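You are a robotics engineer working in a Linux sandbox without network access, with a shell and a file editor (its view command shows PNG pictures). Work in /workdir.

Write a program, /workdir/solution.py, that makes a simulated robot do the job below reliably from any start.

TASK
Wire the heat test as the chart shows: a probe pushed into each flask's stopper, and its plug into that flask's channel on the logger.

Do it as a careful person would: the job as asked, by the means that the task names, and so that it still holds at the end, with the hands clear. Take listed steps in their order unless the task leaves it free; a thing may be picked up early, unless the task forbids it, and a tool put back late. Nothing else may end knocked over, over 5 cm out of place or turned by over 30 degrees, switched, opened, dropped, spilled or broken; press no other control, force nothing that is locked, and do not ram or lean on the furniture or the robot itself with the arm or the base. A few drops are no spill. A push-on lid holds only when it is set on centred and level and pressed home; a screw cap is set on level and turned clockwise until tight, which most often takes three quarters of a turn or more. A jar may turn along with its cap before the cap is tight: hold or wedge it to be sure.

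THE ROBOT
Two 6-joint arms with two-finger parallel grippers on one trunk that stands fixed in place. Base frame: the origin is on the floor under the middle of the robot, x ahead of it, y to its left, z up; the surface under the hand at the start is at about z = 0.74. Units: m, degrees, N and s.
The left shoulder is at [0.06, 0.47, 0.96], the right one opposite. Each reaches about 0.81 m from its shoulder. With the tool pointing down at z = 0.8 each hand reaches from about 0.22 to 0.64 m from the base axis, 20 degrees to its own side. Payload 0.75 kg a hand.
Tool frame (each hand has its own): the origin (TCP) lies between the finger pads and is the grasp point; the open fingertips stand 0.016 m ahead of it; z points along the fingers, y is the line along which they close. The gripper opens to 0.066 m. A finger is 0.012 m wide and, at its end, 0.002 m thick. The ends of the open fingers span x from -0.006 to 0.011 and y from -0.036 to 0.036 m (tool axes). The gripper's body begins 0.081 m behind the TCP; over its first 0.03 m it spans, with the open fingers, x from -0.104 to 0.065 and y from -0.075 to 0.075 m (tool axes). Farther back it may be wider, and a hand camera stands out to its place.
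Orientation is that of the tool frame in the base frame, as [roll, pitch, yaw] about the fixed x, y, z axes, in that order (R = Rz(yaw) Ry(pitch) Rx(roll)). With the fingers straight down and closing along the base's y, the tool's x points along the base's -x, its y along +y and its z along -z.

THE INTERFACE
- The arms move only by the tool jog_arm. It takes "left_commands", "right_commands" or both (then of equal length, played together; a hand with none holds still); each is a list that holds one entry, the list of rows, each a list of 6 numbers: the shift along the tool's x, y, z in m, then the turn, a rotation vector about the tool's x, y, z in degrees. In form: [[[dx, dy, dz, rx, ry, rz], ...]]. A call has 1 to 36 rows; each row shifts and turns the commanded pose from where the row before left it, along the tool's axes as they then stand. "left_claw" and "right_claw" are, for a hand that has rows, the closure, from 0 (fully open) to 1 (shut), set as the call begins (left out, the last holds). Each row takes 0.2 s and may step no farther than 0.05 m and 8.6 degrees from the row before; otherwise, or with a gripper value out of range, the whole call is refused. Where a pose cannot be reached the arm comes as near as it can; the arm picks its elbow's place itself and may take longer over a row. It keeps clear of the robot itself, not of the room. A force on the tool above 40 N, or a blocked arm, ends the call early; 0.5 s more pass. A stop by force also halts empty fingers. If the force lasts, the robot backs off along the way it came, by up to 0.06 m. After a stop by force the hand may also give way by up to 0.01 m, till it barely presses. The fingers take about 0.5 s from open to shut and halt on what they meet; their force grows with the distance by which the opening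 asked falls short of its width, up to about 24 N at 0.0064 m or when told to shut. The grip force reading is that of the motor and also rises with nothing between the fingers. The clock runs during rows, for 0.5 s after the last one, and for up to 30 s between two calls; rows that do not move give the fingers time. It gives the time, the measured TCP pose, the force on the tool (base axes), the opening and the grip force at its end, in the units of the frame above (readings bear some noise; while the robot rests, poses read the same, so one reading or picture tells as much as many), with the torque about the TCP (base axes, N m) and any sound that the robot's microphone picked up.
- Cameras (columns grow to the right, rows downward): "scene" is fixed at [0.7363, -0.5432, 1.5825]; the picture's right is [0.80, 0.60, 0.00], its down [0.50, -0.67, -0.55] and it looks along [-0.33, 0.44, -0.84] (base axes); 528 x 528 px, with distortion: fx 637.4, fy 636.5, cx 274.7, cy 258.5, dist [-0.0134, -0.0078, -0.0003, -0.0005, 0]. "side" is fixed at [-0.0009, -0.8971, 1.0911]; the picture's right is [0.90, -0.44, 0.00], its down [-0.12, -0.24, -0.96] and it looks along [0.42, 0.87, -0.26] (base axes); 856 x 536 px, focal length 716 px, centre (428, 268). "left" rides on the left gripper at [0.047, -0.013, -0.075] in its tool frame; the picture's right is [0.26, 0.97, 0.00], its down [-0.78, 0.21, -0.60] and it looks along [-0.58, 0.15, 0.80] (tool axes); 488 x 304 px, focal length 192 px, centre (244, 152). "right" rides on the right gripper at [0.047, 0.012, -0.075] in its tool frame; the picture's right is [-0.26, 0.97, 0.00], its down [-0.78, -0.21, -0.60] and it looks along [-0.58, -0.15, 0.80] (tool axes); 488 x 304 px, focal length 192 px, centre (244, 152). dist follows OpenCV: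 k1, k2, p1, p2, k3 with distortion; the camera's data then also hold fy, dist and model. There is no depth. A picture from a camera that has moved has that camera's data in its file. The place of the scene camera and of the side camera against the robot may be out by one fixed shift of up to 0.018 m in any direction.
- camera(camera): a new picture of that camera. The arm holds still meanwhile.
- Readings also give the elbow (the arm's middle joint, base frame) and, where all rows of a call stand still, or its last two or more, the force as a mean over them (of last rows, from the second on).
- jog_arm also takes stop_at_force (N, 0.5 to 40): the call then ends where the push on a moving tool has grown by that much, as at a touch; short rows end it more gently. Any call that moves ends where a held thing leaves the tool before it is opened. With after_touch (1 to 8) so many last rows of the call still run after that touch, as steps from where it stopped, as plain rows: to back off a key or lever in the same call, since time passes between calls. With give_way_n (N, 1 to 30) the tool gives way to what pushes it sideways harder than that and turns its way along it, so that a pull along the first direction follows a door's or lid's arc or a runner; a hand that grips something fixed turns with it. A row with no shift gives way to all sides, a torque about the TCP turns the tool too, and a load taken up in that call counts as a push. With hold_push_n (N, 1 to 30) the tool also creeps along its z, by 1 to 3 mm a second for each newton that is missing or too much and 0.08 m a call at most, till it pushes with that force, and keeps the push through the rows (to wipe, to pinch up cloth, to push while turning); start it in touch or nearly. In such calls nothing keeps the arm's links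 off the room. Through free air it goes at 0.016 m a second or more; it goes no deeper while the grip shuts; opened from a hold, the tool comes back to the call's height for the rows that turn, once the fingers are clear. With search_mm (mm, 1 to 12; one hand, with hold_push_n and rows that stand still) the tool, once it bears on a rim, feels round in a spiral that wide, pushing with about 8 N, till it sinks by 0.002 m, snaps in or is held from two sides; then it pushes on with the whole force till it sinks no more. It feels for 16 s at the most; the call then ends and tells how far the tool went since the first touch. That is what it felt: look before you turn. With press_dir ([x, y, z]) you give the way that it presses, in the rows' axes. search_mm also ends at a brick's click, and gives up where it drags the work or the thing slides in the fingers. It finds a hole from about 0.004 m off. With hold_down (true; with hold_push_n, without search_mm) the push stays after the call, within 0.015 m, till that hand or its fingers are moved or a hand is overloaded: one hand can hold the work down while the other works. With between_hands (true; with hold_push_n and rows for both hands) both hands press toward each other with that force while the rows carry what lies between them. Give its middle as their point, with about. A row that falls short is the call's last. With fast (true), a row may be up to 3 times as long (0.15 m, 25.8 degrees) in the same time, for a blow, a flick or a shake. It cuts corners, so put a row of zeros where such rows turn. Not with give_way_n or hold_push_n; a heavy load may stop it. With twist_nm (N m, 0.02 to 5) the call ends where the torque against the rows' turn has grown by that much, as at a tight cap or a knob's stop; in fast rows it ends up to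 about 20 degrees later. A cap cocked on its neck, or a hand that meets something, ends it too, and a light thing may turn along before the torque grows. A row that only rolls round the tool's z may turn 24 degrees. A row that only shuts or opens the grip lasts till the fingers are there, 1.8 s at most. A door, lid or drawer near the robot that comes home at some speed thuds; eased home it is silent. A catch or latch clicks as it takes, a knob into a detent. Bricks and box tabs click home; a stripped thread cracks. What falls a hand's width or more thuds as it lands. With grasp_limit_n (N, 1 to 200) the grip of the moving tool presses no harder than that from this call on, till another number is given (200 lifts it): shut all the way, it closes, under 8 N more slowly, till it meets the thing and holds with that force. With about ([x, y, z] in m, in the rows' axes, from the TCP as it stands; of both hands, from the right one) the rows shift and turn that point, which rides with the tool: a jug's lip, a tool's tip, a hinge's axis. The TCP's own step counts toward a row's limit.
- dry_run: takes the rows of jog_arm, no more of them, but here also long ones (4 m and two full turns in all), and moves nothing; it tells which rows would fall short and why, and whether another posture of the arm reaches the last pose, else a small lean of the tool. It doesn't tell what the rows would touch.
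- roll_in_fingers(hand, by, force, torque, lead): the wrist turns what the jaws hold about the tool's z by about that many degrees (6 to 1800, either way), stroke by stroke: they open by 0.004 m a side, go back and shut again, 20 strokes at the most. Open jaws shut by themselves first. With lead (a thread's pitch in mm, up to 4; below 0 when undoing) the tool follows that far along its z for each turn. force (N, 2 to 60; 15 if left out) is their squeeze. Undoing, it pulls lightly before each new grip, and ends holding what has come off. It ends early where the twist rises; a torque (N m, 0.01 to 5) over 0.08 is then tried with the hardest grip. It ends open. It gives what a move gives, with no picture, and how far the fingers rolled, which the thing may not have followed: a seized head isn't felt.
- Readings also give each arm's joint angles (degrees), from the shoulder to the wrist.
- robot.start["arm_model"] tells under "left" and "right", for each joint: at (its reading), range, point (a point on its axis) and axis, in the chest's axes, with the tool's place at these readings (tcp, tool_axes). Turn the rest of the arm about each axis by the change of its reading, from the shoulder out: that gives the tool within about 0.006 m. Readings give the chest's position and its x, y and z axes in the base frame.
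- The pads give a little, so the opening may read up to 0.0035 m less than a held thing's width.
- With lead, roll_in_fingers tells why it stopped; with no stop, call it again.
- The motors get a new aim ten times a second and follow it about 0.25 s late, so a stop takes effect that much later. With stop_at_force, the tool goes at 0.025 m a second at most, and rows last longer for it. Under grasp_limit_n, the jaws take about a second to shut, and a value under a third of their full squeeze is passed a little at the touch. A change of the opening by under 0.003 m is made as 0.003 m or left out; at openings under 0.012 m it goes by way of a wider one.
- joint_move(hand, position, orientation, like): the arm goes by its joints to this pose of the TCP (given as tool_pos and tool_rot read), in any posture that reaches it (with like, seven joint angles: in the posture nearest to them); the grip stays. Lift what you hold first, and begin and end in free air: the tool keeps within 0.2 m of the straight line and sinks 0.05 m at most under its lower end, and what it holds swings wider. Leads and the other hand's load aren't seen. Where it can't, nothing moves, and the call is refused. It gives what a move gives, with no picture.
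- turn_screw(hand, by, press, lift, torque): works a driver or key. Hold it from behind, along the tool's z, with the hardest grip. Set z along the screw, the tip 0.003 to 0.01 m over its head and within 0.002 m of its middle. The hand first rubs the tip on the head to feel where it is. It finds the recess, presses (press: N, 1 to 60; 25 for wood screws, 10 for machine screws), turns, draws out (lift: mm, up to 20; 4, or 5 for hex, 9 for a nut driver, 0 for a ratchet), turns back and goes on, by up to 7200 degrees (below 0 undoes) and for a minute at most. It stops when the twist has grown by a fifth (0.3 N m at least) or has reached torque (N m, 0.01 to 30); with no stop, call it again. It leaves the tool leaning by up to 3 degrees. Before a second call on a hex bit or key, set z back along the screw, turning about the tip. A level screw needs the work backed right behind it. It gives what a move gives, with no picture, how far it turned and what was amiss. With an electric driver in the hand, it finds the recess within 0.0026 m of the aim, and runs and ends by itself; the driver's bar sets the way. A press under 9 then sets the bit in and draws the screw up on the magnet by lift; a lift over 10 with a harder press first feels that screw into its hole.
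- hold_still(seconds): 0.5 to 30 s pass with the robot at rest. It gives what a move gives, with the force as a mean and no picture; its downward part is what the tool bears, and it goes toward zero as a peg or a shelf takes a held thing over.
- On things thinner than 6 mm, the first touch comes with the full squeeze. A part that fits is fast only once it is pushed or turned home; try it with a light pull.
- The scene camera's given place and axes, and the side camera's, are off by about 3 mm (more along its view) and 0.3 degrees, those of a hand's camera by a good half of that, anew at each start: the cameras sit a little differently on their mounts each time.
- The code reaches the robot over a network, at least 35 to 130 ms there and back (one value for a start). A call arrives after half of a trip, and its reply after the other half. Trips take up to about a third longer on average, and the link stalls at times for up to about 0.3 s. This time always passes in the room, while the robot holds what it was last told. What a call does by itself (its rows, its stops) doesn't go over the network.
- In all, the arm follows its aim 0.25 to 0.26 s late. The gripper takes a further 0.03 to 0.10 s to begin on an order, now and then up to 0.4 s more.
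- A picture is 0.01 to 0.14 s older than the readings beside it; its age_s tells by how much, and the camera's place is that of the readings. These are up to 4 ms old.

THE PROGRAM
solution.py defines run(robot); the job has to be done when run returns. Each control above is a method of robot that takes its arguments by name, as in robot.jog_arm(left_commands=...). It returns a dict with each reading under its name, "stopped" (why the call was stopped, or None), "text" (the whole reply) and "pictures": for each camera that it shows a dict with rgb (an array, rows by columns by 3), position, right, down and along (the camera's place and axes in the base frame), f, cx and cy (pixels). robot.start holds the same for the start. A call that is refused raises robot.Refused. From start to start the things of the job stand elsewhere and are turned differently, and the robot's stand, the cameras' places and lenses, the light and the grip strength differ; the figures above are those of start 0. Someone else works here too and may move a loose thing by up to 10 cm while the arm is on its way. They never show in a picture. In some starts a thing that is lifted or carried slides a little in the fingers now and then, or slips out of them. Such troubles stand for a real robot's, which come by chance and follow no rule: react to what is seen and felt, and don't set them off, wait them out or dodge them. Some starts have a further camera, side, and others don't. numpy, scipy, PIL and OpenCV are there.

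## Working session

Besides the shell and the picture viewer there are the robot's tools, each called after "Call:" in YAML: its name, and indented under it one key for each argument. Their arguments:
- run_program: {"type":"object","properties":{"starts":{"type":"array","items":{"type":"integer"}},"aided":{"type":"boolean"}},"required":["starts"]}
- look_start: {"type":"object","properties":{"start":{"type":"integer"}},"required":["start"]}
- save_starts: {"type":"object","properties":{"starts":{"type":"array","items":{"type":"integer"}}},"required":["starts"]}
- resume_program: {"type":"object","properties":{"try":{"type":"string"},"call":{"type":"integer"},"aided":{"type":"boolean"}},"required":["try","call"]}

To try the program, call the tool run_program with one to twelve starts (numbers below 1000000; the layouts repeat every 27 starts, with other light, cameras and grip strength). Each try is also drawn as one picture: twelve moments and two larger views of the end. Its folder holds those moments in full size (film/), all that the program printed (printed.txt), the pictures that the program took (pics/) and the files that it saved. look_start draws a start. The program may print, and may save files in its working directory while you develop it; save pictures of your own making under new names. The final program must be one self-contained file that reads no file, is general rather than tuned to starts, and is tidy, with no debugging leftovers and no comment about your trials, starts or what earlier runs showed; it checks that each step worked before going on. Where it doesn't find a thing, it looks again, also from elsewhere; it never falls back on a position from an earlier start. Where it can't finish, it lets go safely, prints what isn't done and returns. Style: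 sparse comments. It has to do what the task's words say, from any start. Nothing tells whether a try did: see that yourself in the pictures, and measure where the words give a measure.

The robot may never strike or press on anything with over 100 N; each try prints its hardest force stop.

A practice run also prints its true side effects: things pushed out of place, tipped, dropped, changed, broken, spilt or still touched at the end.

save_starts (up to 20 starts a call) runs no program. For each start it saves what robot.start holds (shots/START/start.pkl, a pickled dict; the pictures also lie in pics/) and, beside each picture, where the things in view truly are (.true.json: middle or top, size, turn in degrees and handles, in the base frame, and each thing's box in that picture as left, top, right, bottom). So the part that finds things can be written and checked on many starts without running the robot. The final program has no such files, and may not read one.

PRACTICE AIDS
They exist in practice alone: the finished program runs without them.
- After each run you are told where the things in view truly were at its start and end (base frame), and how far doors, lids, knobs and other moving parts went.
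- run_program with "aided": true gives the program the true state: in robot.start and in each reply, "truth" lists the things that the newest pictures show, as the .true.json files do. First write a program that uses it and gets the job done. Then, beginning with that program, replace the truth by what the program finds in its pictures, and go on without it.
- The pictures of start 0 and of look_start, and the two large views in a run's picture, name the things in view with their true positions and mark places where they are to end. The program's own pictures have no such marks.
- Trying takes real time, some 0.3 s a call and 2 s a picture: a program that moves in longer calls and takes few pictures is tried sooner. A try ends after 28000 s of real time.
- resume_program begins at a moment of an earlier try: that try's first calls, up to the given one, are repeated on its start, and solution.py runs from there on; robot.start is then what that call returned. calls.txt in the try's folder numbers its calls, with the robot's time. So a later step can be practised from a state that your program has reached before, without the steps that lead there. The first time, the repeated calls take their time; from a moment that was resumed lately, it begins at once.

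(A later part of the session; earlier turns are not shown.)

View /workdir/v/scene0.png

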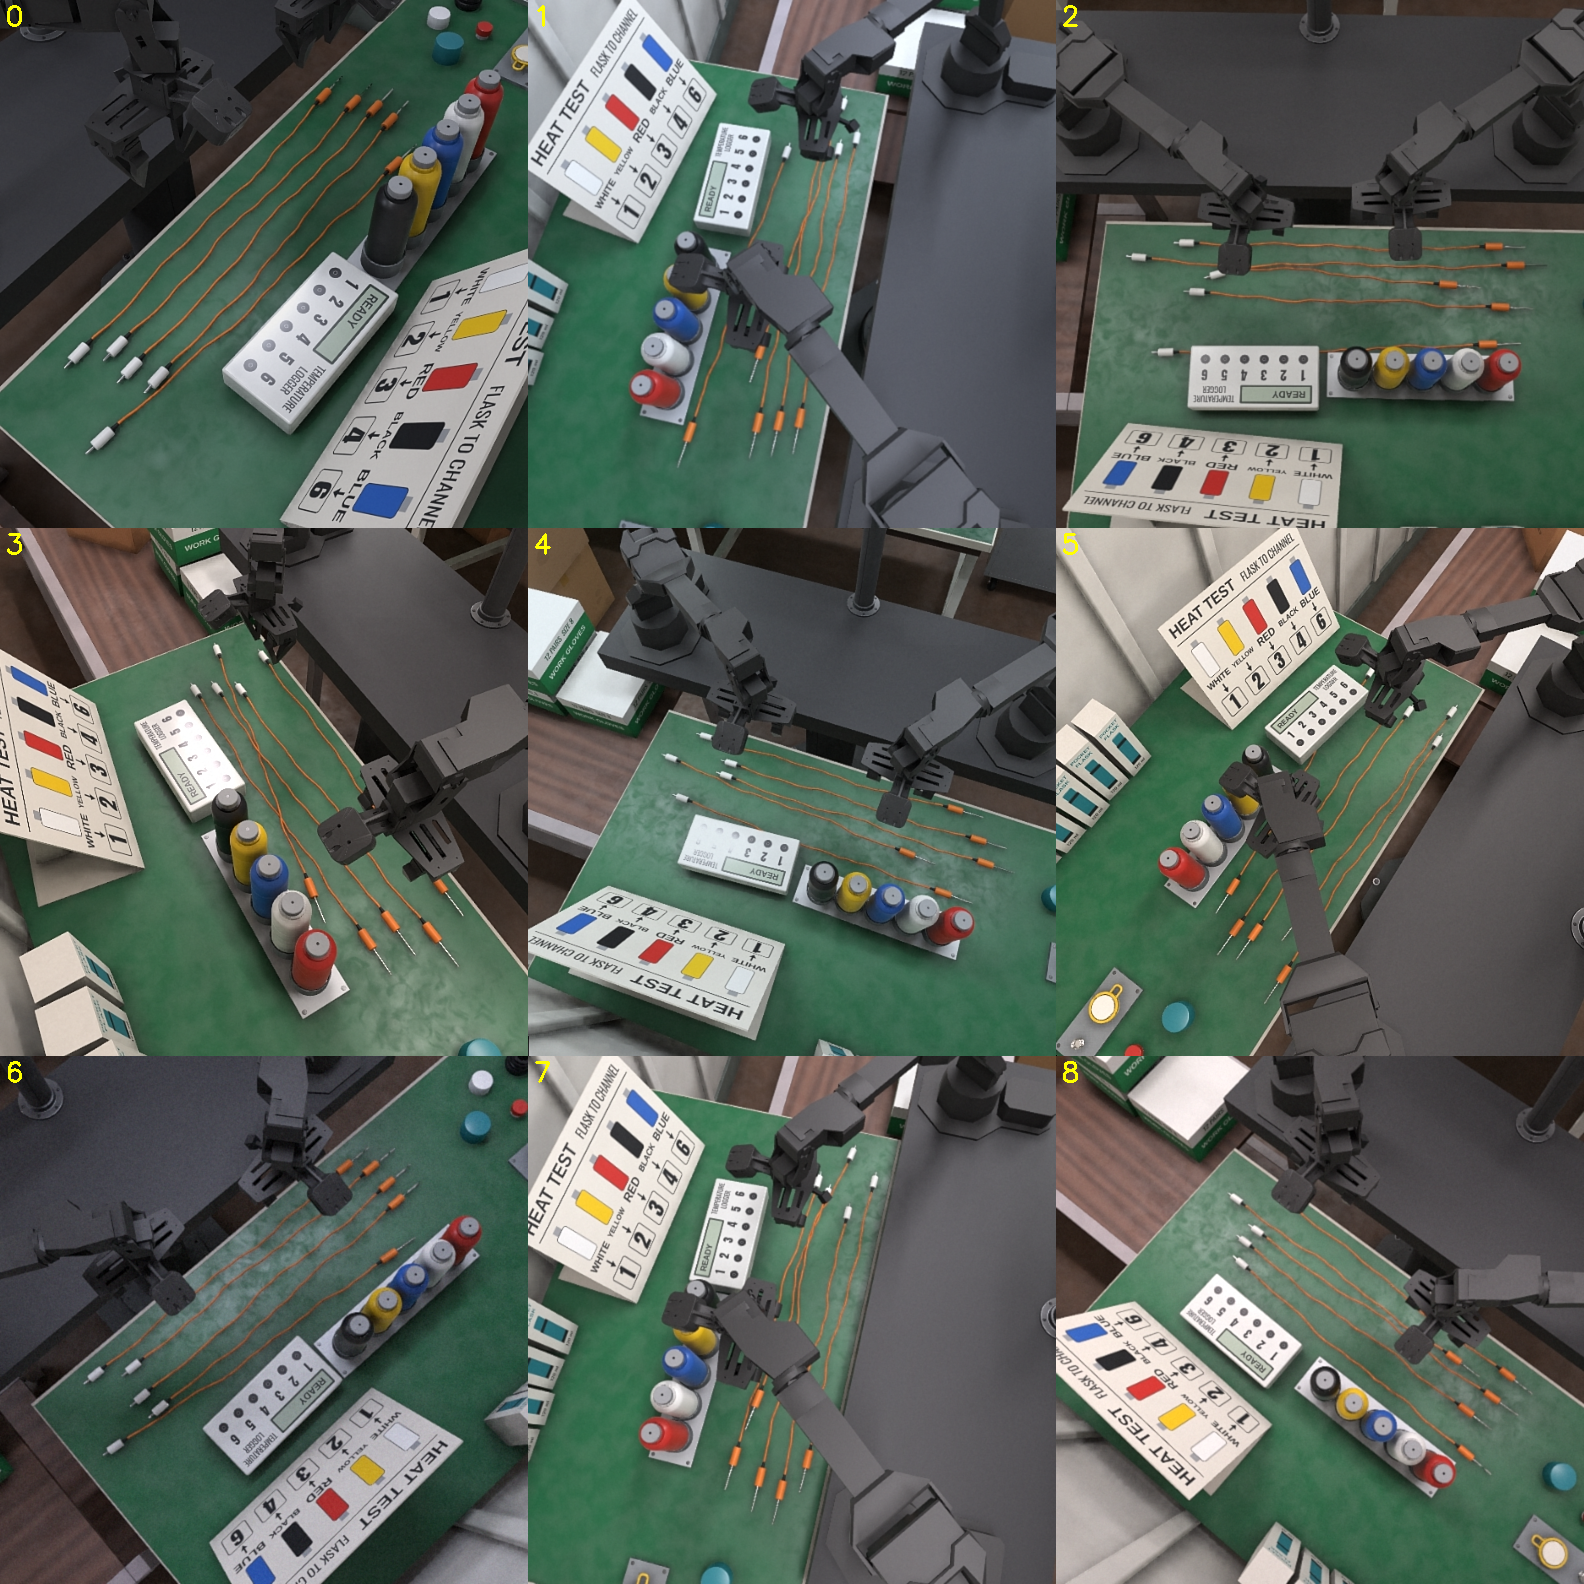

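View /workdir/v/scene1.png

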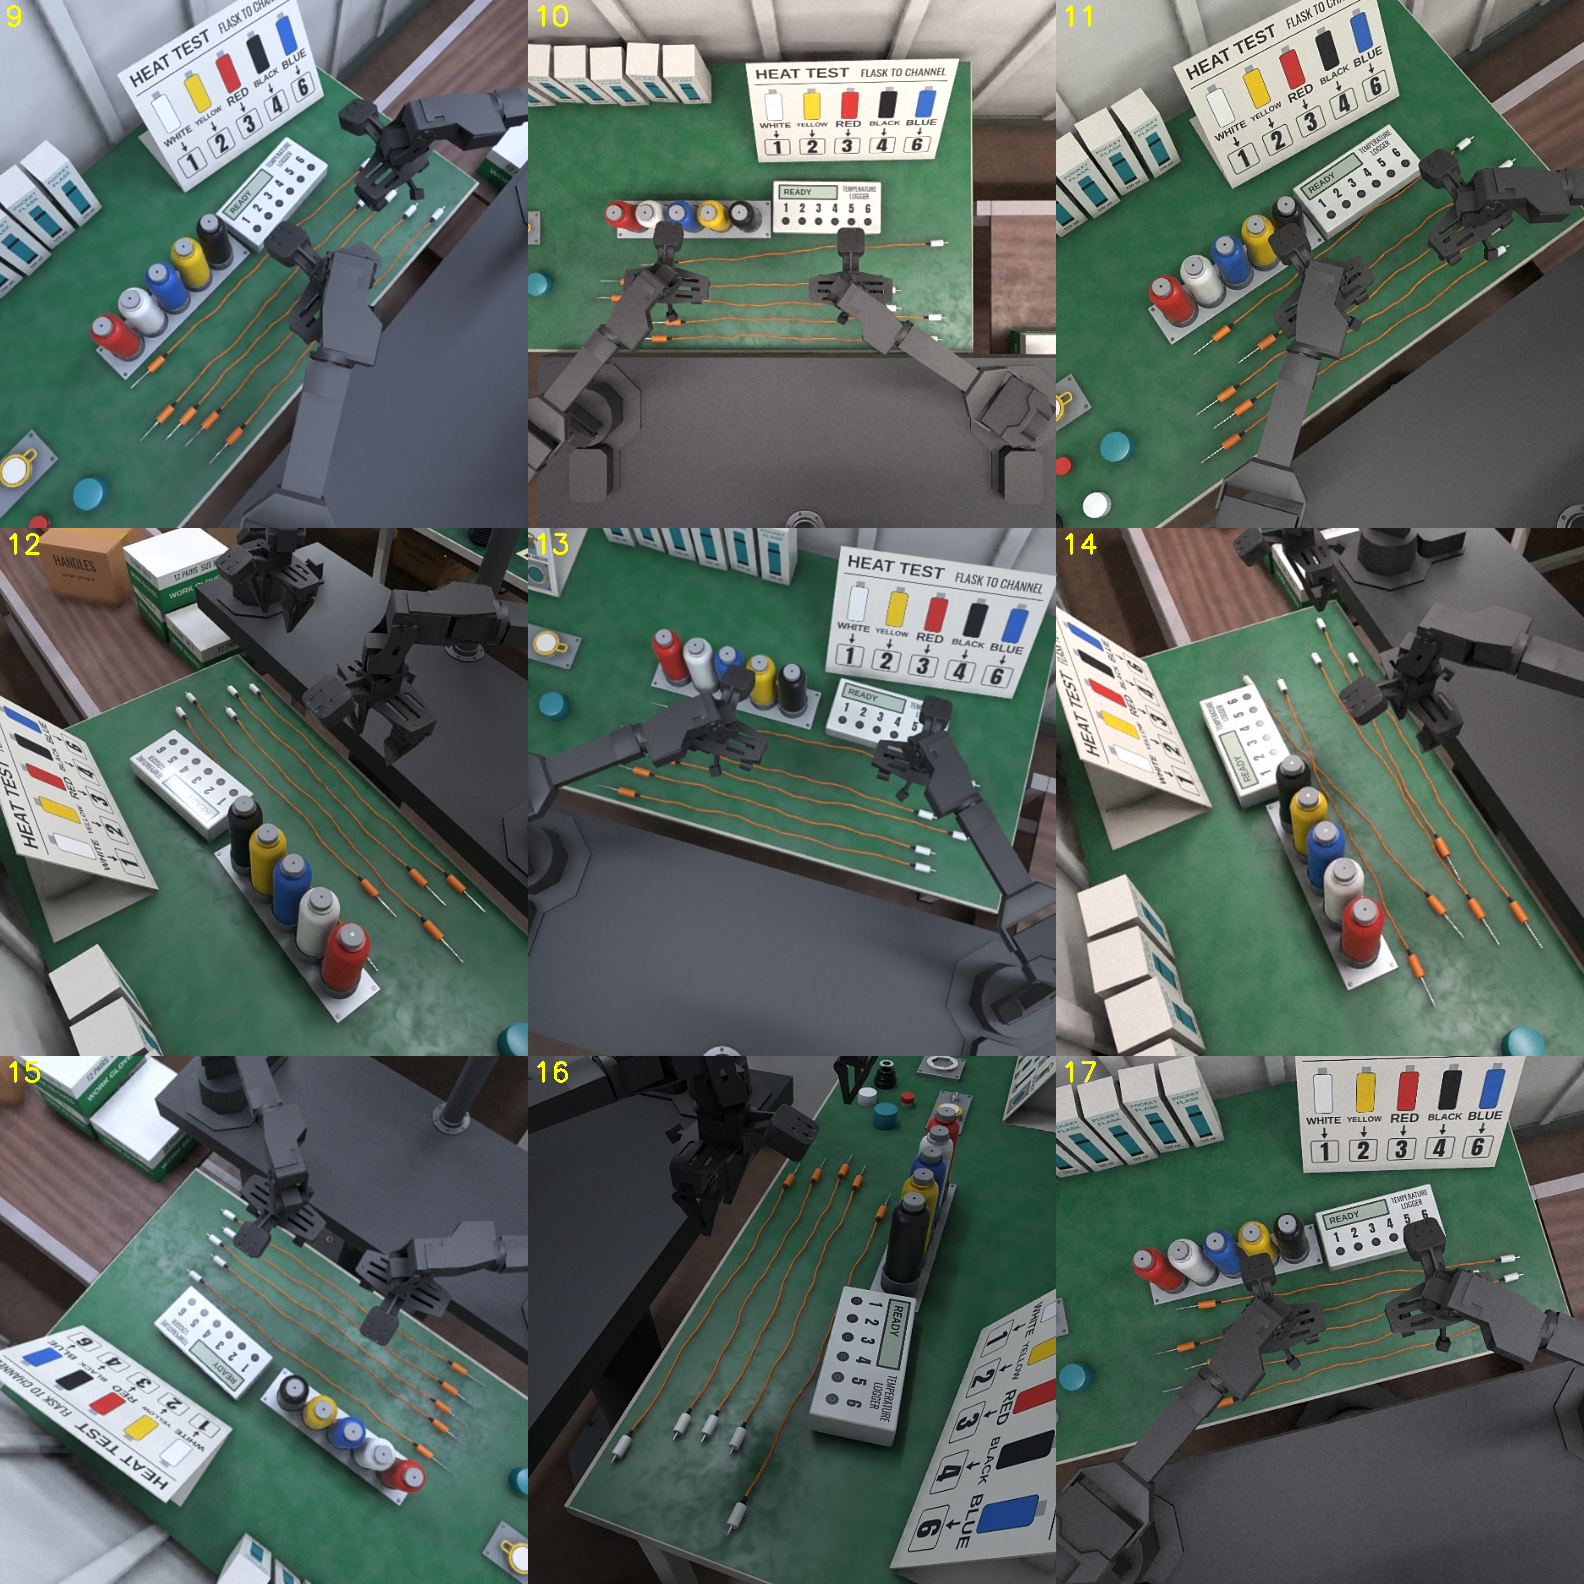

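View /workdir/v/scene2.png

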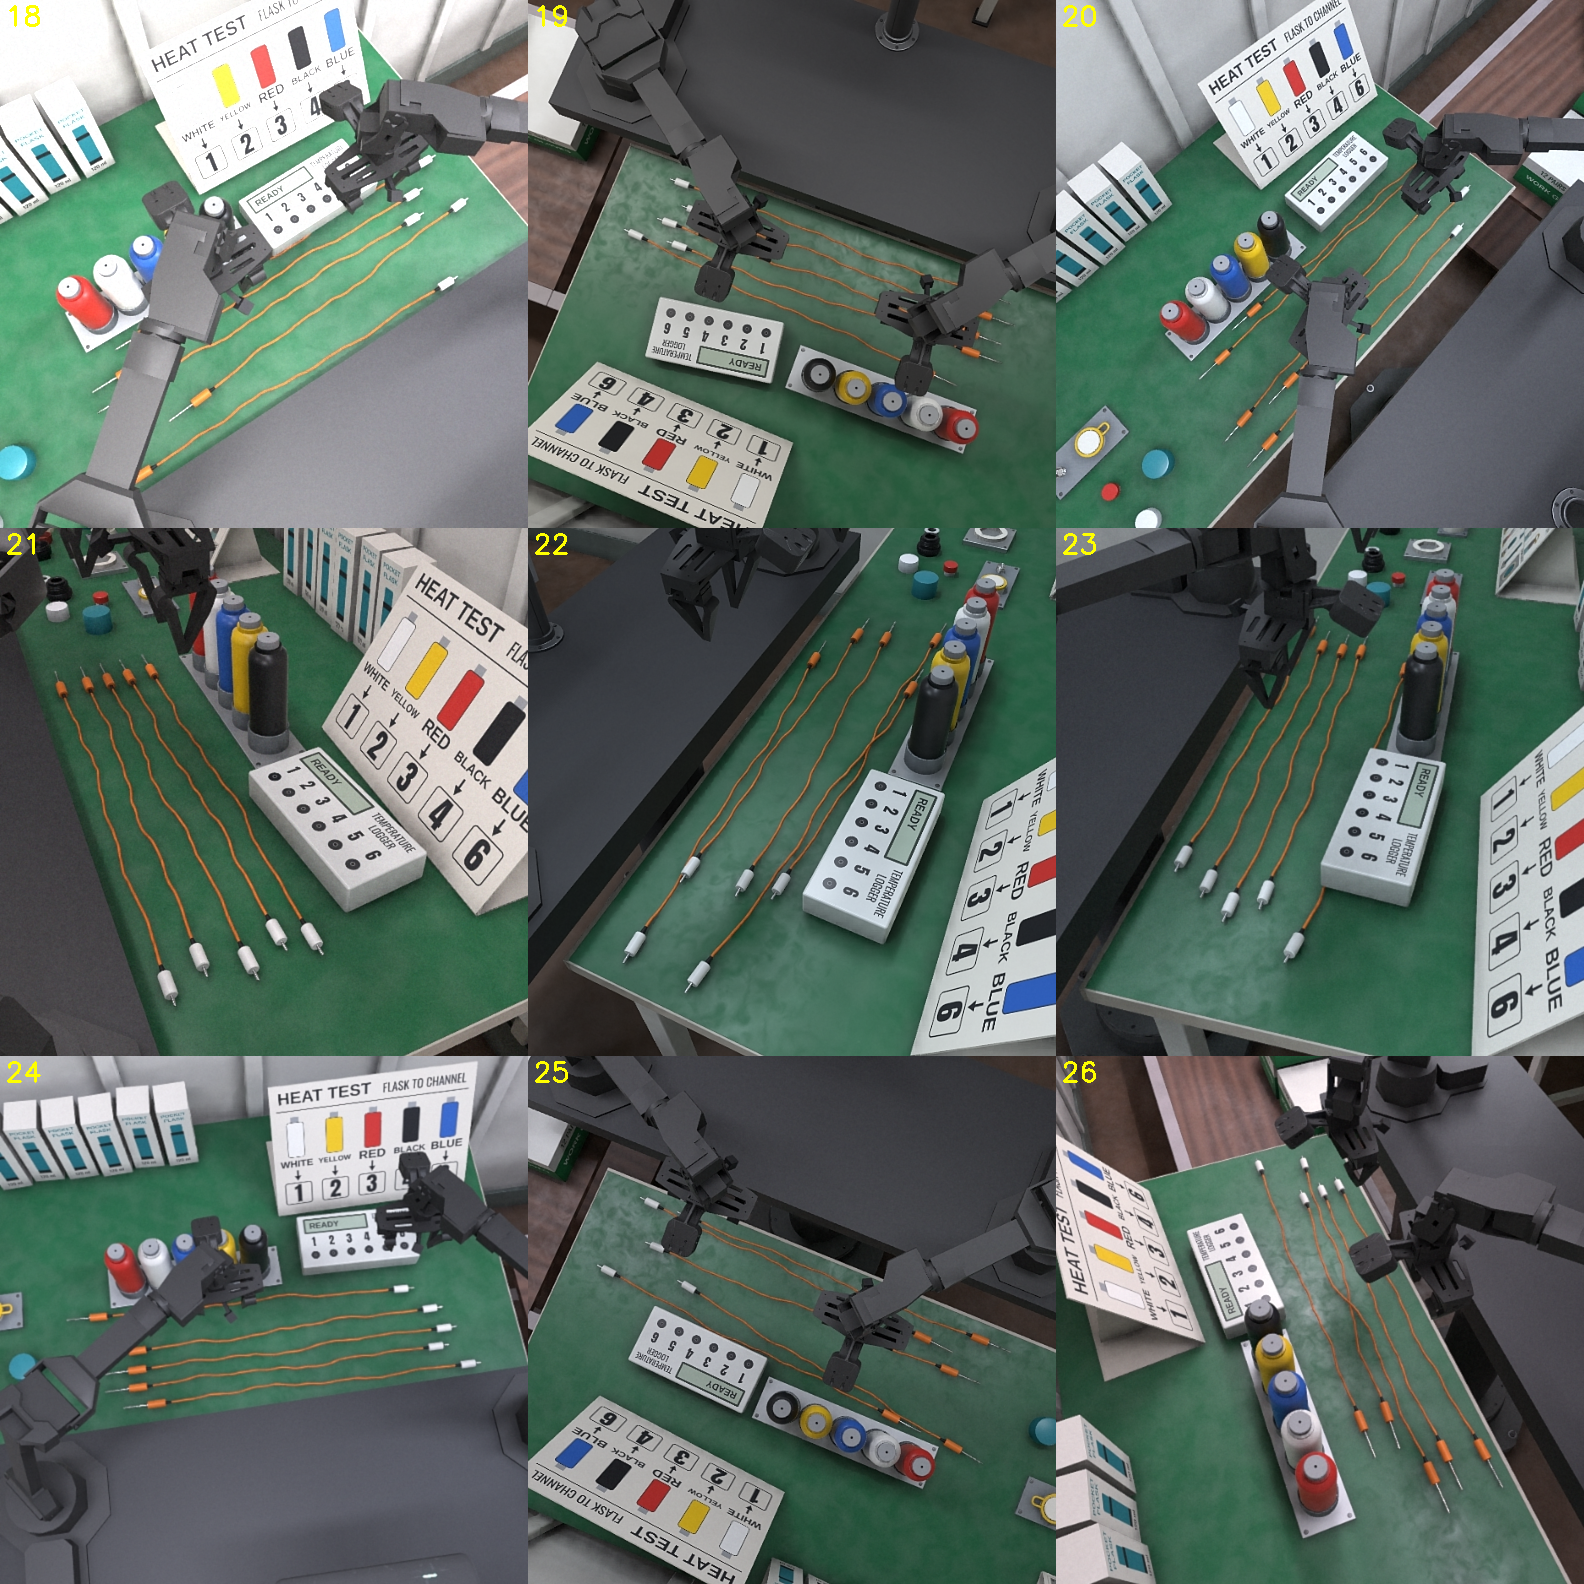

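```bash
cd /workdir; cat > truth.py <<'E'
import json,glob
for i in range(27):
    seen={}
    for f in sorted(glob.glob(f'shots/{i}/pics/*.true.json')):
        for t in json.load(open(f))['things']:
            seen[(t['name'],tuple(t['centre']))]=t
    T=list(seen.values())
    print('start',i, 'others',[(t['name'],t['centre'],t.get('yaw')) for t in T if t['name'] not in('probe lead','temperature probe','logger plug')])
    L=sorted([t for t in T if t['name']=='probe lead'],key=lambda t:t['centre'][0])
    print('   probes',sorted([(t['centre'][0],t['centre'][1],t['yaw']) for t in T if t['name']=='temperature probe']))
    print('   plugs',sorted([(t['centre'][0],t['centre'][1],t['yaw']) for t in T if t['name']=='logger plug']))
E
python3 truth.py
```

```text
start 0 others [('test flask', [0.545, 0.052, 0.839], -90.0)]
   probes [(0.261, 0.257, 2.0), (0.317, 0.274, 0.0), (0.357, 0.286, 0.0), (0.397, 0.274, 0.0), (0.46, 0.187, -6.0)]
   plugs [(0.28, -0.41, -178.0), (0.317, -0.369, 180.0), (0.357, -0.381, 180.0), (0.396, -0.477, 174.0), (0.397, -0.369, 180.0)]
start 1 others [('test flask', [0.545, 0.218, 0.839], -90.0)]
   probes [(0.278, 0.36, 0.0), (0.317, 0.374, 0.0), (0.357, 0.386, 0.0), (0.387, 0.246, -5.0), (0.485, 0.431, -4.0)]
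   plugs [(0.281, -0.307, -180.0), (0.317, -0.269, 180.0), (0.33, -0.393, 173.0), (0.357, -0.281, 180.0), (0.435, -0.234, 176.0)]
start 2 others [('test flask', [0.545, 0.152, 0.839], -90.0)]
   probes [(0.269, 0.396, 0.0), (0.309, 0.44, 1.0), (0.356, 0.298, -4.0), (0.4, 0.403, -2.0), (0.477, 0.374, 3.0)]
   plugs [(0.274, -0.271, -180.0), (0.308, -0.368, 176.0), (0.342, -0.201, -161.0), (0.381, -0.24, 178.0), (0.508, -0.293, 177.0)]
start 3 others [('test flask', [0.545, 0.384, 0.839], -90.0)]
   probes [(0.261, 0.45, 0.0), (0.326, 0.514, 2.0), (0.377, 0.463, 2.0), (0.43, 0.468, 1.0), (0.468, 0.343, -11.0)]
   plugs [(0.26, -0.217, 180.0), (0.345, -0.288, 169.0), (0.354, -0.152, -178.0), (0.399, -0.18, -178.0), (0.443, -0.198, -179.0)]
start 4 others [('test flask', [0.545, 0.202, 0.839], -90.0)]
   probes [(0.253, 0.397, 1.0), (0.311, 0.464, 1.0), (0.361, 0.49, 0.0), (0.399, 0.315, -4.0), (0.46, 0.413, -1.0)]
   plugs [(0.27, -0.27, -179.0), (0.32, -0.179, -179.0), (0.356, -0.177, 180.0), (0.357, -0.327, 176.0), (0.446, -0.254, 179.0)]
start 5 others [('test flask', [0.545, 0.218, 0.839], -90.0)]
   probes [(0.262, 0.424, 0.0), (0.301, 0.305, -3.0), (0.361, 0.389, 0.0), (0.4, 0.403, 0.0), (0.459, 0.339, 4.0)]
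   plugs [(0.257, -0.243, 180.0), (0.266, -0.337, 177.0), (0.359, -0.278, 180.0), (0.399, -0.24, 180.0), (0.502, -0.327, -176.0)]
start 6 others [('test flask', [0.545, 0.202, 0.839], -90.0)]
   probes [(0.272, 0.397, -1.0), (0.31, 0.436, -1.0), (0.357, 0.436, 0.0), (0.397, 0.424, 0.0), (0.471, 0.334, -6.0)]
   plugs [(0.265, -0.27, 179.0), (0.302, -0.207, 179.0), (0.357, -0.231, 180.0), (0.397, -0.329, 174.0), (0.397, -0.219, 180.0)]
start 7 others [('temperature logger', [0.504, -0.046, 0.765], -87.0)]
   probes [(0.225, 0.4, -1.0), (0.263, 0.47, 0.0), (0.309, 0.455, 0.0), (0.356, 0.306, -7.0), (0.369, 0.429, -2.0)]
   plugs [(0.218, -0.267, 179.0), (0.261, -0.173, 180.0), (0.285, -0.328, 170.0), (0.319, -0.209, -7.0), (0.346, -0.238, 178.0)]
start 8 others [('test flask', [0.545, 0.052, 0.839], -90.0)]
   probes [(0.278, 0.302, -2.0), (0.32, 0.188, 1.0), (0.338, 0.303, 2.0), (0.397, 0.274, 0.0), (0.472, 0.325, -3.0)]
   plugs [(0.257, -0.365, 178.0), (0.328, -0.455, -179.0), (0.359, -0.364, -178.0), (0.397, -0.369, 180.0), (0.442, -0.341, 177.0)]
start 9 others [('temperature logger', [0.553, -0.098, 0.765], -86.0)]
   probes [(0.264, 0.352, -1.0), (0.319, 0.362, -2.0), (0.357, 0.386, 0.0), (0.392, 0.413, 0.0), (0.478, 0.357, -2.0)]
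   plugs [(0.251, -0.315, 179.0), (0.301, -0.281, 178.0), (0.357, -0.281, 180.0), (0.396, -0.23, -180.0), (0.449, -0.309, 178.0)]
start 10 others [('test flask', [0.495, 0.268, 0.839], -90.0)]
   probes [(0.209, 0.368, 0.0), (0.248, 0.335, 1.0), (0.306, 0.466, -2.0), (0.346, 0.443, -2.0), (0.388, 0.352, 4.0)]
   plugs [(0.209, -0.299, 180.0), (0.261, -0.308, -179.0), (0.283, -0.201, 178.0), (0.326, -0.2, 178.0), (0.437, -0.314, -176.0)]
start 11 others [('test flask', [0.545, 0.152, 0.839], -90.0)]
   probes [(0.278, 0.427, 0.0), (0.317, 0.374, 0.0), (0.357, 0.386, 0.0), (0.395, 0.267, 2.0), (0.461, 0.33, 4.0)]
   plugs [(0.274, -0.24, 180.0), (0.317, -0.269, 180.0), (0.357, -0.281, 180.0), (0.413, -0.376, -178.0), (0.506, -0.336, -177.0)]
start 12 others [('test flask', [0.495, 0.268, 0.839], -90.0)]
   probes [(0.212, 0.412, 1.0), (0.26, 0.364, 1.0), (0.311, 0.451, 0.0), (0.347, 0.328, 1.0), (0.434, 0.381, -2.0)]
   plugs [(0.221, -0.255, -179.0), (0.268, -0.279, -179.0), (0.312, -0.216, -180.0), (0.363, -0.315, -179.0), (0.408, -0.285, 178.0)]
start 13 others [('test flask', [0.545, 0.152, 0.839], -90.0)]
   probes [(0.253, 0.39, 2.0), (0.306, 0.374, 0.0), (0.348, 0.33, 1.0), (0.391, 0.387, -1.0), (0.463, 0.34, 1.0)]
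   plugs [(0.273, -0.277, -178.0), (0.309, -0.269, -180.0), (0.361, -0.336, -179.0), (0.385, -0.256, 179.0), (0.478, -0.327, -179.0)]
start 14 others [('test flask', [0.495, 0.102, 0.839], -90.0)]
   probes [(0.222, 0.374, 0.0), (0.28, 0.216, -3.0), (0.284, 0.34, 1.0), (0.339, 0.306, 11.0), (0.425, 0.382, -2.0)]
   plugs [(0.227, -0.293, -180.0), (0.247, -0.426, 177.0), (0.301, -0.327, -179.0), (0.401, -0.284, 178.0), (0.464, -0.325, -169.0)]
start 15 others [('test flask', [0.545, 0.152, 0.839], -90.0)]
   probes [(0.266, 0.368, 1.0), (0.317, 0.374, 0.0), (0.361, 0.382, -1.0), (0.399, 0.401, -1.0), (0.466, 0.403, -1.0)]
   plugs [(0.28, -0.299, -179.0), (0.317, -0.269, 180.0), (0.353, -0.285, 179.0), (0.389, -0.242, 179.0), (0.453, -0.264, 179.0)]
start 16 others [('test flask', [0.545, 0.268, 0.839], -90.0)]
   probes [(0.262, 0.365, -1.0), (0.309, 0.401, 1.0), (0.357, 0.436, 0.0), (0.395, 0.407, 1.0), (0.467, 0.329, -2.0)]
   plugs [(0.255, -0.302, 179.0), (0.318, -0.242, -179.0), (0.357, -0.231, 180.0), (0.402, -0.236, -179.0), (0.446, -0.338, 178.0)]
start 17 others [('test flask', [0.545, 0.102, 0.839], -90.0)]
   probes [(0.264, 0.271, 2.0), (0.317, 0.324, 0.0), (0.353, 0.269, 1.0), (0.397, 0.324, 0.0), (0.476, 0.262, -6.0)]
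   plugs [(0.285, -0.396, -178.0), (0.317, -0.319, 180.0), (0.371, -0.398, -179.0), (0.397, -0.319, 180.0), (0.411, -0.402, 174.0)]
start 18 others [('temperature logger', [0.488, -0.107, 0.765], -88.0)]
   probes [(0.211, 0.435, -1.0), (0.266, 0.285, 5.0), (0.342, 0.384, 0.0), (0.38, 0.376, 1.0), (0.427, 0.307, 1.0)]
   plugs [(0.202, -0.232, 179.0), (0.318, -0.355, -175.0), (0.343, -0.259, -180.0), (0.387, -0.291, -179.0), (0.433, -0.36, -179.0)]
start 19 others [('test flask', [0.495, 0.218, 0.839], -90.0)]
   probes [(0.227, 0.353, 0.0), (0.267, 0.374, 0.0), (0.311, 0.361, 0.0), (0.347, 0.374, 0.0), (0.416, 0.303, -5.0)]
   plugs [(0.222, -0.314, 180.0), (0.267, -0.269, 180.0), (0.309, -0.306, 180.0), (0.347, -0.269, 180.0), (0.356, -0.362, 175.0)]
start 20 others [('test flask', [0.595, 0.052, 0.839], -90.0)]
   probes [(0.304, 0.32, 1.0), (0.36, 0.201, 0.0), (0.375, 0.324, 3.0), (0.506, 0.268, -2.0), (0.532, 0.146, -3.0)]
   plugs [(0.312, -0.347, -179.0), (0.364, -0.442, -180.0), (0.41, -0.342, -177.0), (0.486, -0.399, 178.0), (0.497, -0.496, 177.0)]
start 21 others [('test flask', [0.495, 0.102, 0.839], -90.0)]
   probes [(0.225, 0.343, -1.0), (0.271, 0.339, -1.0), (0.307, 0.336, 0.0), (0.344, 0.334, 1.0), (0.387, 0.336, 0.0)]
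   plugs [(0.214, -0.324, 179.0), (0.258, -0.304, 179.0), (0.307, -0.331, 180.0), (0.352, -0.309, -179.0), (0.387, -0.331, 180.0)]
start 22 others [('test flask', [0.495, 0.152, 0.839], -90.0)]
   probes [(0.219, 0.272, 3.0), (0.267, 0.382, -1.0), (0.323, 0.395, 1.0), (0.418, 0.435, -3.0), (0.42, 0.267, -3.0)]
   plugs [(0.252, -0.394, -177.0), (0.255, -0.261, 179.0), (0.336, -0.248, -179.0), (0.349, -0.395, 174.0), (0.385, -0.231, 177.0)]
start 23 others [('test flask', [0.495, 0.318, 0.839], -90.0)]
   probes [(0.228, 0.531, -1.0), (0.267, 0.474, 0.0), (0.309, 0.468, 0.0), (0.347, 0.474, 0.0), (0.443, 0.427, -180.0)]
   plugs [(0.217, -0.136, 179.0), (0.267, -0.169, 180.0), (0.309, -0.199, 180.0), (0.347, -0.169, 180.0), (0.406, -0.239, -177.0)]
start 24 others [('test flask', [0.495, 0.102, 0.839], -90.0)]
   probes [(0.23, 0.295, -1.0), (0.269, 0.329, -1.0), (0.307, 0.328, -1.0), (0.347, 0.324, 0.0), (0.435, 0.399, -3.0)]
   plugs [(0.216, -0.372, 179.0), (0.263, -0.314, 179.0), (0.3, -0.339, 179.0), (0.347, -0.319, 180.0), (0.4, -0.267, 177.0)]
start 25 others [('test flask', [0.545, 0.202, 0.839], -90.0)]
   probes [(0.267, 0.47, -1.0), (0.309, 0.36, -4.0), (0.35, 0.434, -1.0), (0.482, 0.36, -6.0), (0.491, 0.496, -8.0)]
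   plugs [(0.259, -0.197, 179.0), (0.262, -0.281, 176.0), (0.343, -0.233, 179.0), (0.395, -0.14, 171.0), (0.427, -0.305, 175.0)]
start 26 others [('test flask', [0.545, 0.168, 0.839], -90.0)]
   probes [(0.258, 0.343, 1.0), (0.32, 0.323, 0.0), (0.356, 0.349, 0.0), (0.386, 0.225, -4.0), (0.434, 0.225, -1.0)]
   plugs [(0.275, -0.324, -179.0), (0.316, -0.32, 180.0), (0.328, -0.414, 174.0), (0.362, -0.313, -180.0), (0.427, -0.442, 179.0)]
```

```bash
cd /workdir; python3 -c "
import pickle,cv2,numpy as np
s=pickle.load(open('shots/21/start.pkl','rb'))
im=s['pictures']['side']['rgb']
print(s['pictures']['side']['position'],im.shape)
s0=pickle.load(open('shots/0/start.pkl','rb'))
a=cv2.resize(s0['pictures']['side']['rgb'][400:520,430:660],None,fx=5,fy=5,interpolation=cv2.INTER_CUBIC)
b=cv2.resize(s0['pictures']['side']['rgb'][0:200,280:510],None,fx=5,fy=5,interpolation=cv2.INTER_CUBIC)
cv2.imwrite('v/a.png',np.vstack([a,b])[...,::-1])
for i in range(27):
    s=pickle.load(open(f'shots/{i}/start.pkl','rb'));p=s['pictures']['side'];print(i,p['position'],p['f'],p['rgb'].shape, s['arm_model']['left']['point'][1])
"
```

```text
[ 0.6598 -1.1324  1.2641] (536, 856, 3)
0 [-9.0000e-04 -8.9710e-01  1.0911e+00] 716.4 (536, 856, 3) [0.06, 0.47, 0.0]
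1 [0.077  1.1845 1.3935] 736.3 (536, 856, 3) [0.06, 0.47, 0.0]
2 [ 0.2367 -0.8438  1.0798] 637.5 (536, 856, 3) [0.06, 0.47, 0.0]
3 [ 0.1646 -0.7382  1.1351] 639.8 (536, 856, 3) [0.06, 0.47, 0.0]
4 [ 0.0899 -0.7632  1.1942] 661.2 (536, 856, 3) [0.06, 0.47, 0.0]
5 [ 0.0681 -0.805   1.2052] 668.6 (536, 856, 3) [0.06, 0.47, 0.0]
6 [-0.0072  0.1248  2.1231] 736.3 (536, 856, 3) [0.06, 0.47, 0.0]
7 [ 0.2108 -0.8114  1.0588] 654.8 (536, 856, 3) [0.06, 0.47, 0.0]
8 [ 0.3025 -0.9705  1.0636] 676.4 (536, 856, 3) [0.06, 0.47, 0.0]
9 [ 0.2823 -0.7944  1.3048] 661.8 (536, 856, 3) [0.06, 0.47, 0.0]
10 [ 0.2544 -0.8154  1.1101] 658.6 (536, 856, 3) [0.06, 0.47, 0.0]
11 [ 0.0384 -0.7906  1.1451] 689.4 (536, 856, 3) [0.06, 0.47, 0.0]
12 [0.1843 0.2628 1.8204] 561.8 (536, 856, 3) [0.06, 0.47, 0.0]
13 [ 0.2681 -0.8718  1.1311] 701.8 (536, 856, 3) [0.06, 0.47, 0.0]
14 [ 0.056  -0.8983  1.2364] 661.6 (536, 856, 3) [0.06, 0.47, 0.0]
15 [ 0.3189 -0.8908  1.1036] 736.2 (536, 856, 3) [0.06, 0.47, 0.0]
16 [0.0372 0.8846 1.1015] 736.3 (536, 856, 3) [0.06, 0.47, 0.0]
17 [ 0.0369 -0.8397  1.1021] 670.4 (536, 856, 3) [0.06, 0.47, 0.0]
18 [ 0.6584 -0.7636  1.1818] 616.1 (536, 856, 3) [0.06, 0.47, 0.0]
19 [ 0.2329 -0.8552  1.0644] 666.9 (536, 856, 3) [0.06, 0.47, 0.0]
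20 [ 0.225  -0.9909  1.0815] 718.2 (536, 856, 3) [0.06, 0.47, 0.0]
21 [ 0.6598 -1.1324  1.2641] 736.3 (536, 856, 3) [0.06, 0.47, 0.0]
22 [ 0.1509 -0.8591  1.1562] 626.9 (536, 856, 3) [0.06, 0.47, 0.0]
23 [-0.3222 -0.5396  1.2496] 736.3 (536, 856, 3) [0.06, 0.47, 0.0]
24 [ 0.6497 -0.8504  1.1644] 663.1 (536, 856, 3) [0.06, 0.47, 0.0]
25 [-0.3081 -0.4706  1.1801] 736.3 (536, 856, 3) [0.06, 0.47, 0.0]
26 [ 0.0612 -0.9067  1.1206] 718.8 (536, 856, 3) [0.06, 0.47, 0.0]
```

View /workdir/v/a.png

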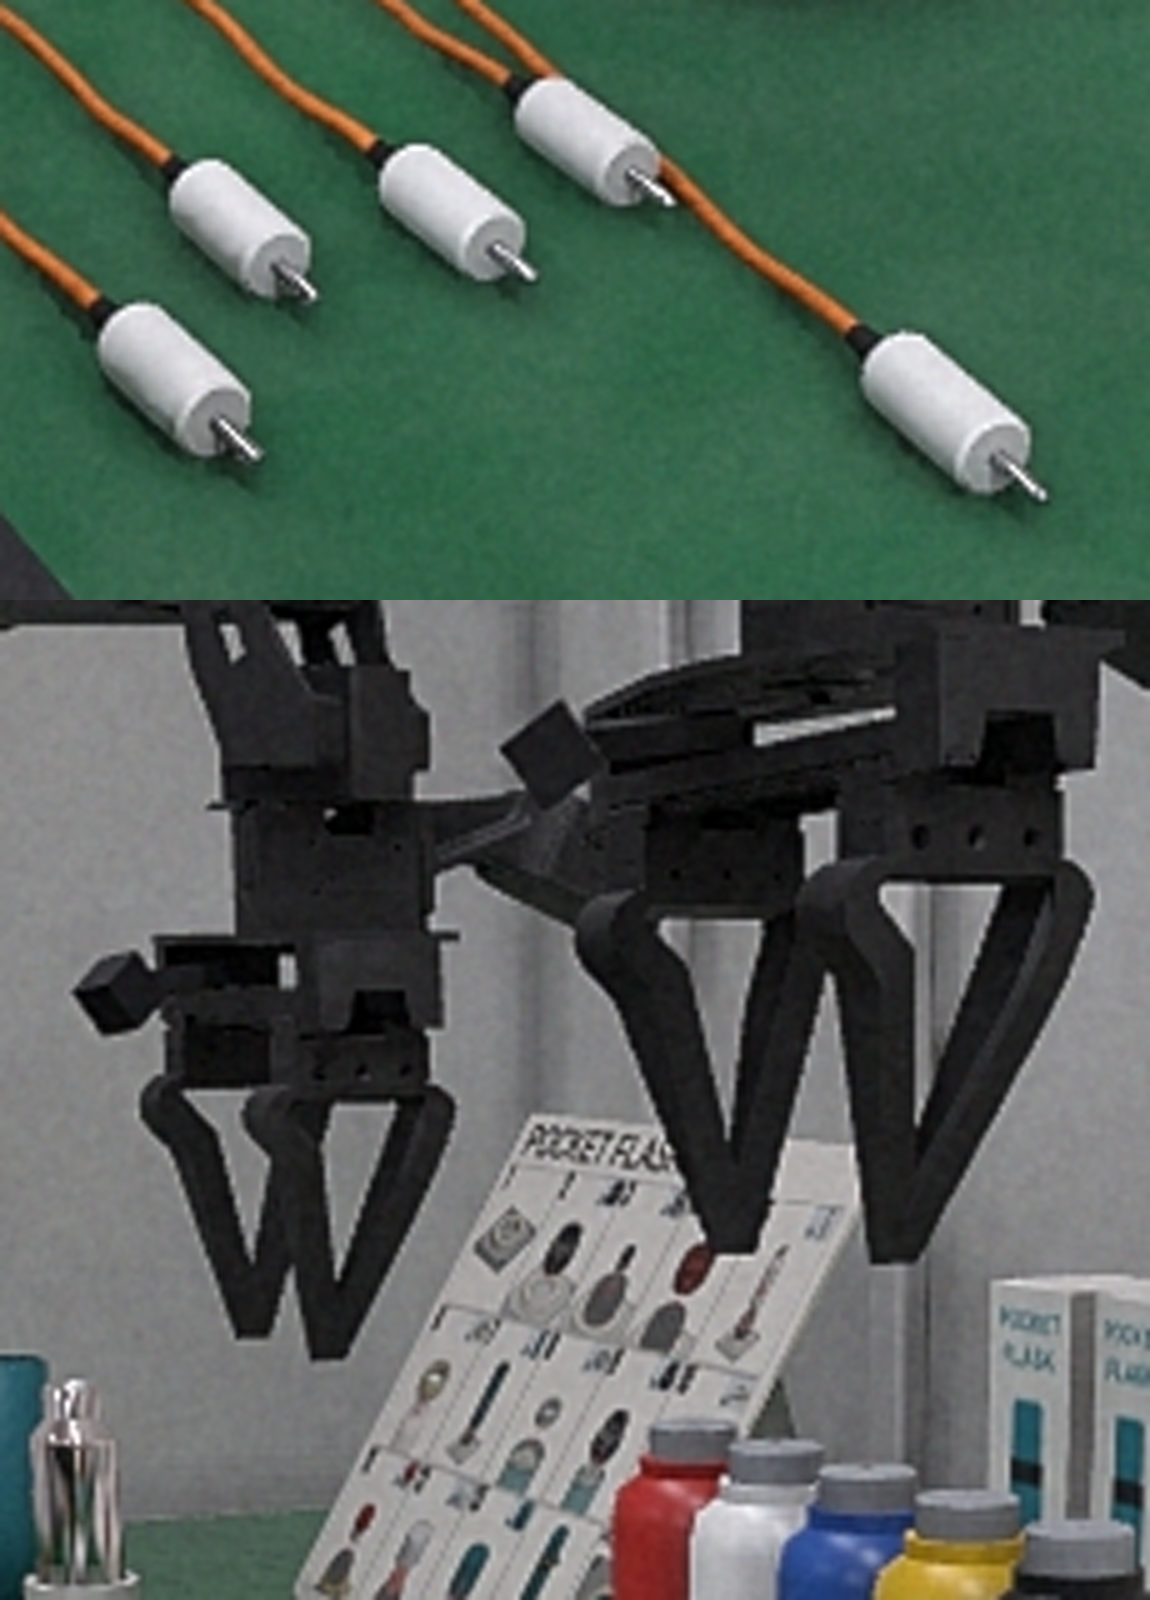

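```bash
mkdir -p /workdir/dev && cd /workdir && cat > solution.py <<'E'
import numpy as np, os, time, sys
from scipy.spatial.transform import Rotation as Rot
def show(r,h,tag):
    print(tag, r['clock'], r[h+'_tool_pos'], r[h+'_tool_rot'], r[h+'_wrist_force'], r[h+'_gripper_width'], r[h+'_joint angles'], r['stopped'])
def run(robot):
    print(os.getcwd(), os.listdir('.'), os.path.exists('/workdir/dev'), sys.version, os.cpu_count())
    print([a for a in dir(robot) if not a.startswith('_')])
    r=robot.start; show(r,'left','start')
    print(r['truth'] if 'truth' in r else None)
    t=time.time()
    r=robot.jog_arm(left_commands=[[[0,0,0,0,0,0]]]); show(r,'left','zero'); print(r['text']); print(r.keys(), list(r['pictures']), time.time()-t)
    for i in range(3):
        r=robot.jog_arm(left_commands=[[[0,0,0,0,0,0]]]); show(r,'left','zero')
    r=robot.jog_arm(left_commands=[[[0,0.03,0,0,0,0]]*4]); show(r,'left','y+0.12')
    for i in range(2):
        r=robot.jog_arm(left_commands=[[[0,0,0,0,0,0]]]); show(r,'left','zero')
    for i in range(8):
        r=robot.jog_arm(left_commands=[[[0,-0.001,0,0,0,0]]]); show(r,'left','y-1mm')
    for i in range(8):
        r=robot.jog_arm(left_commands=[[[0,0,-0.002,0,0,0]]]); show(r,'left','up 2mm')
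    for i in range(8):
        r=robot.jog_arm(left_commands=[[[0,0,0.002,0,0,0]]]); show(r,'left','down 2mm')
    for i in range(8):
        r=robot.jog_arm(left_commands=[[[0.002,0,0,0,0,0]]]); show(r,'left','x 2mm')
    print(time.time()-t)
    r=robot.jog_arm(left_commands=[[[0,0,0,0,0,0]]*3],left_claw=0.77); show(r,'left','claw')
    t=time.time()
    r=robot.camera(camera='left'); print(r.keys(), r['text'], time.time()-t)
    print(robot.dry_run(left_commands=[[[0,0.3,0,0,0,0],[-0.5,0,0,0,0,0]]])['text'])
    t=time.time()
    r=robot.hold_still(seconds=10); show(r,'left','hold'); print(time.time()-t)
E
```

```text
(no output)
```

Call:
run_program:
  starts: [0]
  aided: true

```text
start 0: the program ran to its end; ended at 43 s after 43 calls; force stops 0; side effects: none; picture: runs/003_start0/film.png
truly, at the start (base frame, m): probe lead middle [0.274, -0.087, 0.743]; temperature probe middle [0.261, 0.257, 0.747], turned 2.0 degrees; logger plug middle [0.28, -0.41, 0.747], turned -178.0 degrees; probe lead middle [0.319, -0.058, 0.743]; temperature probe middle [0.317, 0.274, 0.747], turned 0.0 degrees; logger plug middle [0.317, -0.369, 0.747], turned 180.0 degrees; probe lead middle [0.358, -0.058, 0.743]; temperature probe middle [0.357, 0.286, 0.747], turned 0.0 degrees; logger plug middle [0.357, -0.381, 0.747], turned 180.0 degrees; probe lead middle [0.399, -0.058, 0.743]; temperature probe middle [0.397, 0.274, 0.747], turned 0.0 degrees; logger plug middle [0.397, -0.369, 0.747], turned 180.0 degrees; probe lead middle [0.431, -0.156, 0.743]; temperature probe middle [0.46, 0.187, 0.747], turned -6.0 degrees; logger plug middle [0.396, -0.477, 0.747], turned 174.0 degrees; test flask middle [0.545, 0.052, 0.839], turned -90.0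 degrees
truly, at the end (base frame, m): probe lead middle [0.274, -0.087, 0.743]; temperature probe middle [0.261, 0.257, 0.747], turned 2.0 degrees; logger plug middle [0.28, -0.41, 0.747], turned -178.0 degrees; probe lead middle [0.319, -0.058, 0.743]; temperature probe middle [0.317, 0.274, 0.747], turned 0.0 degrees; logger plug middle [0.317, -0.369, 0.747], turned 180.0 degrees; probe lead middle [0.358, -0.058, 0.743]; temperature probe middle [0.357, 0.286, 0.747], turned 0.0 degrees; logger plug middle [0.357, -0.381, 0.747], turned 180.0 degrees; probe lead middle [0.399, -0.058, 0.743]; temperature probe middle [0.397, 0.274, 0.747], turned 0.0 degrees; logger plug middle [0.397, -0.369, 0.747], turned 180.0 degrees; probe lead middle [0.431, -0.156, 0.743]; temperature probe middle [0.46, 0.187, 0.747], turned -6.0 degrees; logger plug middle [0.396, -0.477, 0.747], turned 174.0 degrees; test flask middle [0.545, 0.184, 0.839], turned -90.0 degrees
 -1.0, 179.9] [-0.1, 0.5, -1.4] 0.066 [44.2, 8.2, 0.0, 88.4, 0.0, 84.8, 44.1] None
down 2mm 19.9 [0.3437, 0.1938, 1.0141] [179.2, -0.8, 179.9] [1.2, -0.2, 0.2] 0.066 [44.2, 8.2, 0.0, 88.4, 0.0, 84.5, 44.1] None
down 2mm 20.7 [0.3448, 0.1931, 1.0133] [179.5, -0.5, 179.9] [2.9, -2.5, 2.8] 0.066 [44.2, 8.2, 0.0, 88.6, 0.0, 84.0, 44.1] None
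down 2mm 21.4 [0.344, 0.1935, 1.0105] [179.4, -0.6, 179.9] [3.0, -1.5, 2.4] 0.066 [44.2, 8.2, 0.0, 89.1, 0.0, 83.6, 44.1] None
down 2mm 22.2 [0.3442, 0.1933, 1.0098] [179.5, -0.5, 179.9] [1.8, -1.9, 1.1] 0.066 [44.2, 8.2, 0.0, 89.3, 0.0, 83.3, 44.1] None
down 2mm 23.0 [0.344, 0.1935, 1.0081] [179.5, -0.5, 179.9] [2.1, -1.7, 2.1] 0.066 [44.2, 8.2, 0.0, 89.5, 0.0, 83.1, 44.1] None
down 2mm 23.8 [0.3439, 0.1935, 1.0063] [179.5, -0.4, 179.9] [1.5, -3.1, 1.5] 0.066 [44.2, 8.2, 0.0, 89.9, 0.0, 82.6, 44.1] None
down 2mm 24.6 [0.3436, 0.1938, 1.004] [179.5, -0.5, 179.9] [2.9, -0.6, 2.1] 0.066 [44.2, 8.2, 0.0, 90.4, 0.0, 82.1, 44.1] None
x 2mm 25.3 [0.3423, 0.1937, 1.0021] [179.4, -0.6, 179.9] [3.4, -2.2, 1.7] 0.066 [44.4, 8.2, 0.0, 90.7, 0.0, 82.0, 44.3] None
x 2mm 26.1 [0.3407, 0.1941, 1.0008] [179.2, -0.8, 179.9] [3.8, -3.6, 1.1] 0.066 [44.5, 8.2, 0.0, 91.0, 0.0, 82.0, 44.3] None
x 2mm 26.9 [0.3387, 0.1927, 0.9995] [179.1, -0.9, 179.8] [4.5, -3.9, 1.0] 0.066 [44.9, 8.2, 0.0, 91.3, 0.0, 81.8, 44.6] None
x 2mm 27.6 [0.3373, 0.1935, 0.997] [178.9, -1.1, 179.8] [5.5, -4.8, 0.6] 0.066 [44.9, 8.1, 0.0, 91.8, 0.0, 81.6, 44.7] None
x 2mm 28.4 [0.3352, 0.1932, 0.9972] [178.9, -1.1, 179.8] [5.3, -4.3, 0.6] 0.066 [45.2, 7.9, 0.0, 92.1, 0.0, 81.6, 45.0] None
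x 2mm 29.2 [0.3327, 0.193, 0.9976] [178.9, -1.1, 179.9] [4.5, -4.3, 0.1] 0.066 [45.4, 7.6, 0.0, 92.4, 0.0, 81.6, 45.3] None
x 2mm 29.9 [0.3312, 0.1938, 0.998] [178.9, -1.1, 179.9] [6.0, -5.4, 0.7] 0.066 [45.5, 7.3, 0.0, 92.7, 0.0, 81.6, 45.3] None
x 2mm 30.7 [0.3294, 0.1931, 0.9972] [178.9, -1.1, 179.9] [5.7, -4.9, 1.2] 0.066 [45.8, 7.2, 0.0, 93.1, 0.0, 81.3, 45.6] None
8.301417827606201
claw 32.3 [0.3286, 0.1935, 0.998] [179.0, -0.8, -179.9] [3.3, -3.3, -0.7] 0.0152 [45.9, 6.8, 0.0, 93.4, -0.1, 81.1, 45.9] None
dict_keys(['stopped', 'text', 'taken', 'truth', 'pictures']) taken 0.38312292098999023
left hand would fall short: row 2 (row 2: the arm is stretched; short by 0.215 m and 0.0 degrees; no clear posture reaches the last pose from here)
hold 43.0 [0.3282, 0.1936, 0.9988] [179.0, -0.7, -180.0] [1.9, -1.5, -0.4] 0.0152 [45.9, 6.7, 0.0, 93.4, -0.1, 81.2, 45.9] None
1.6174371242523193
```

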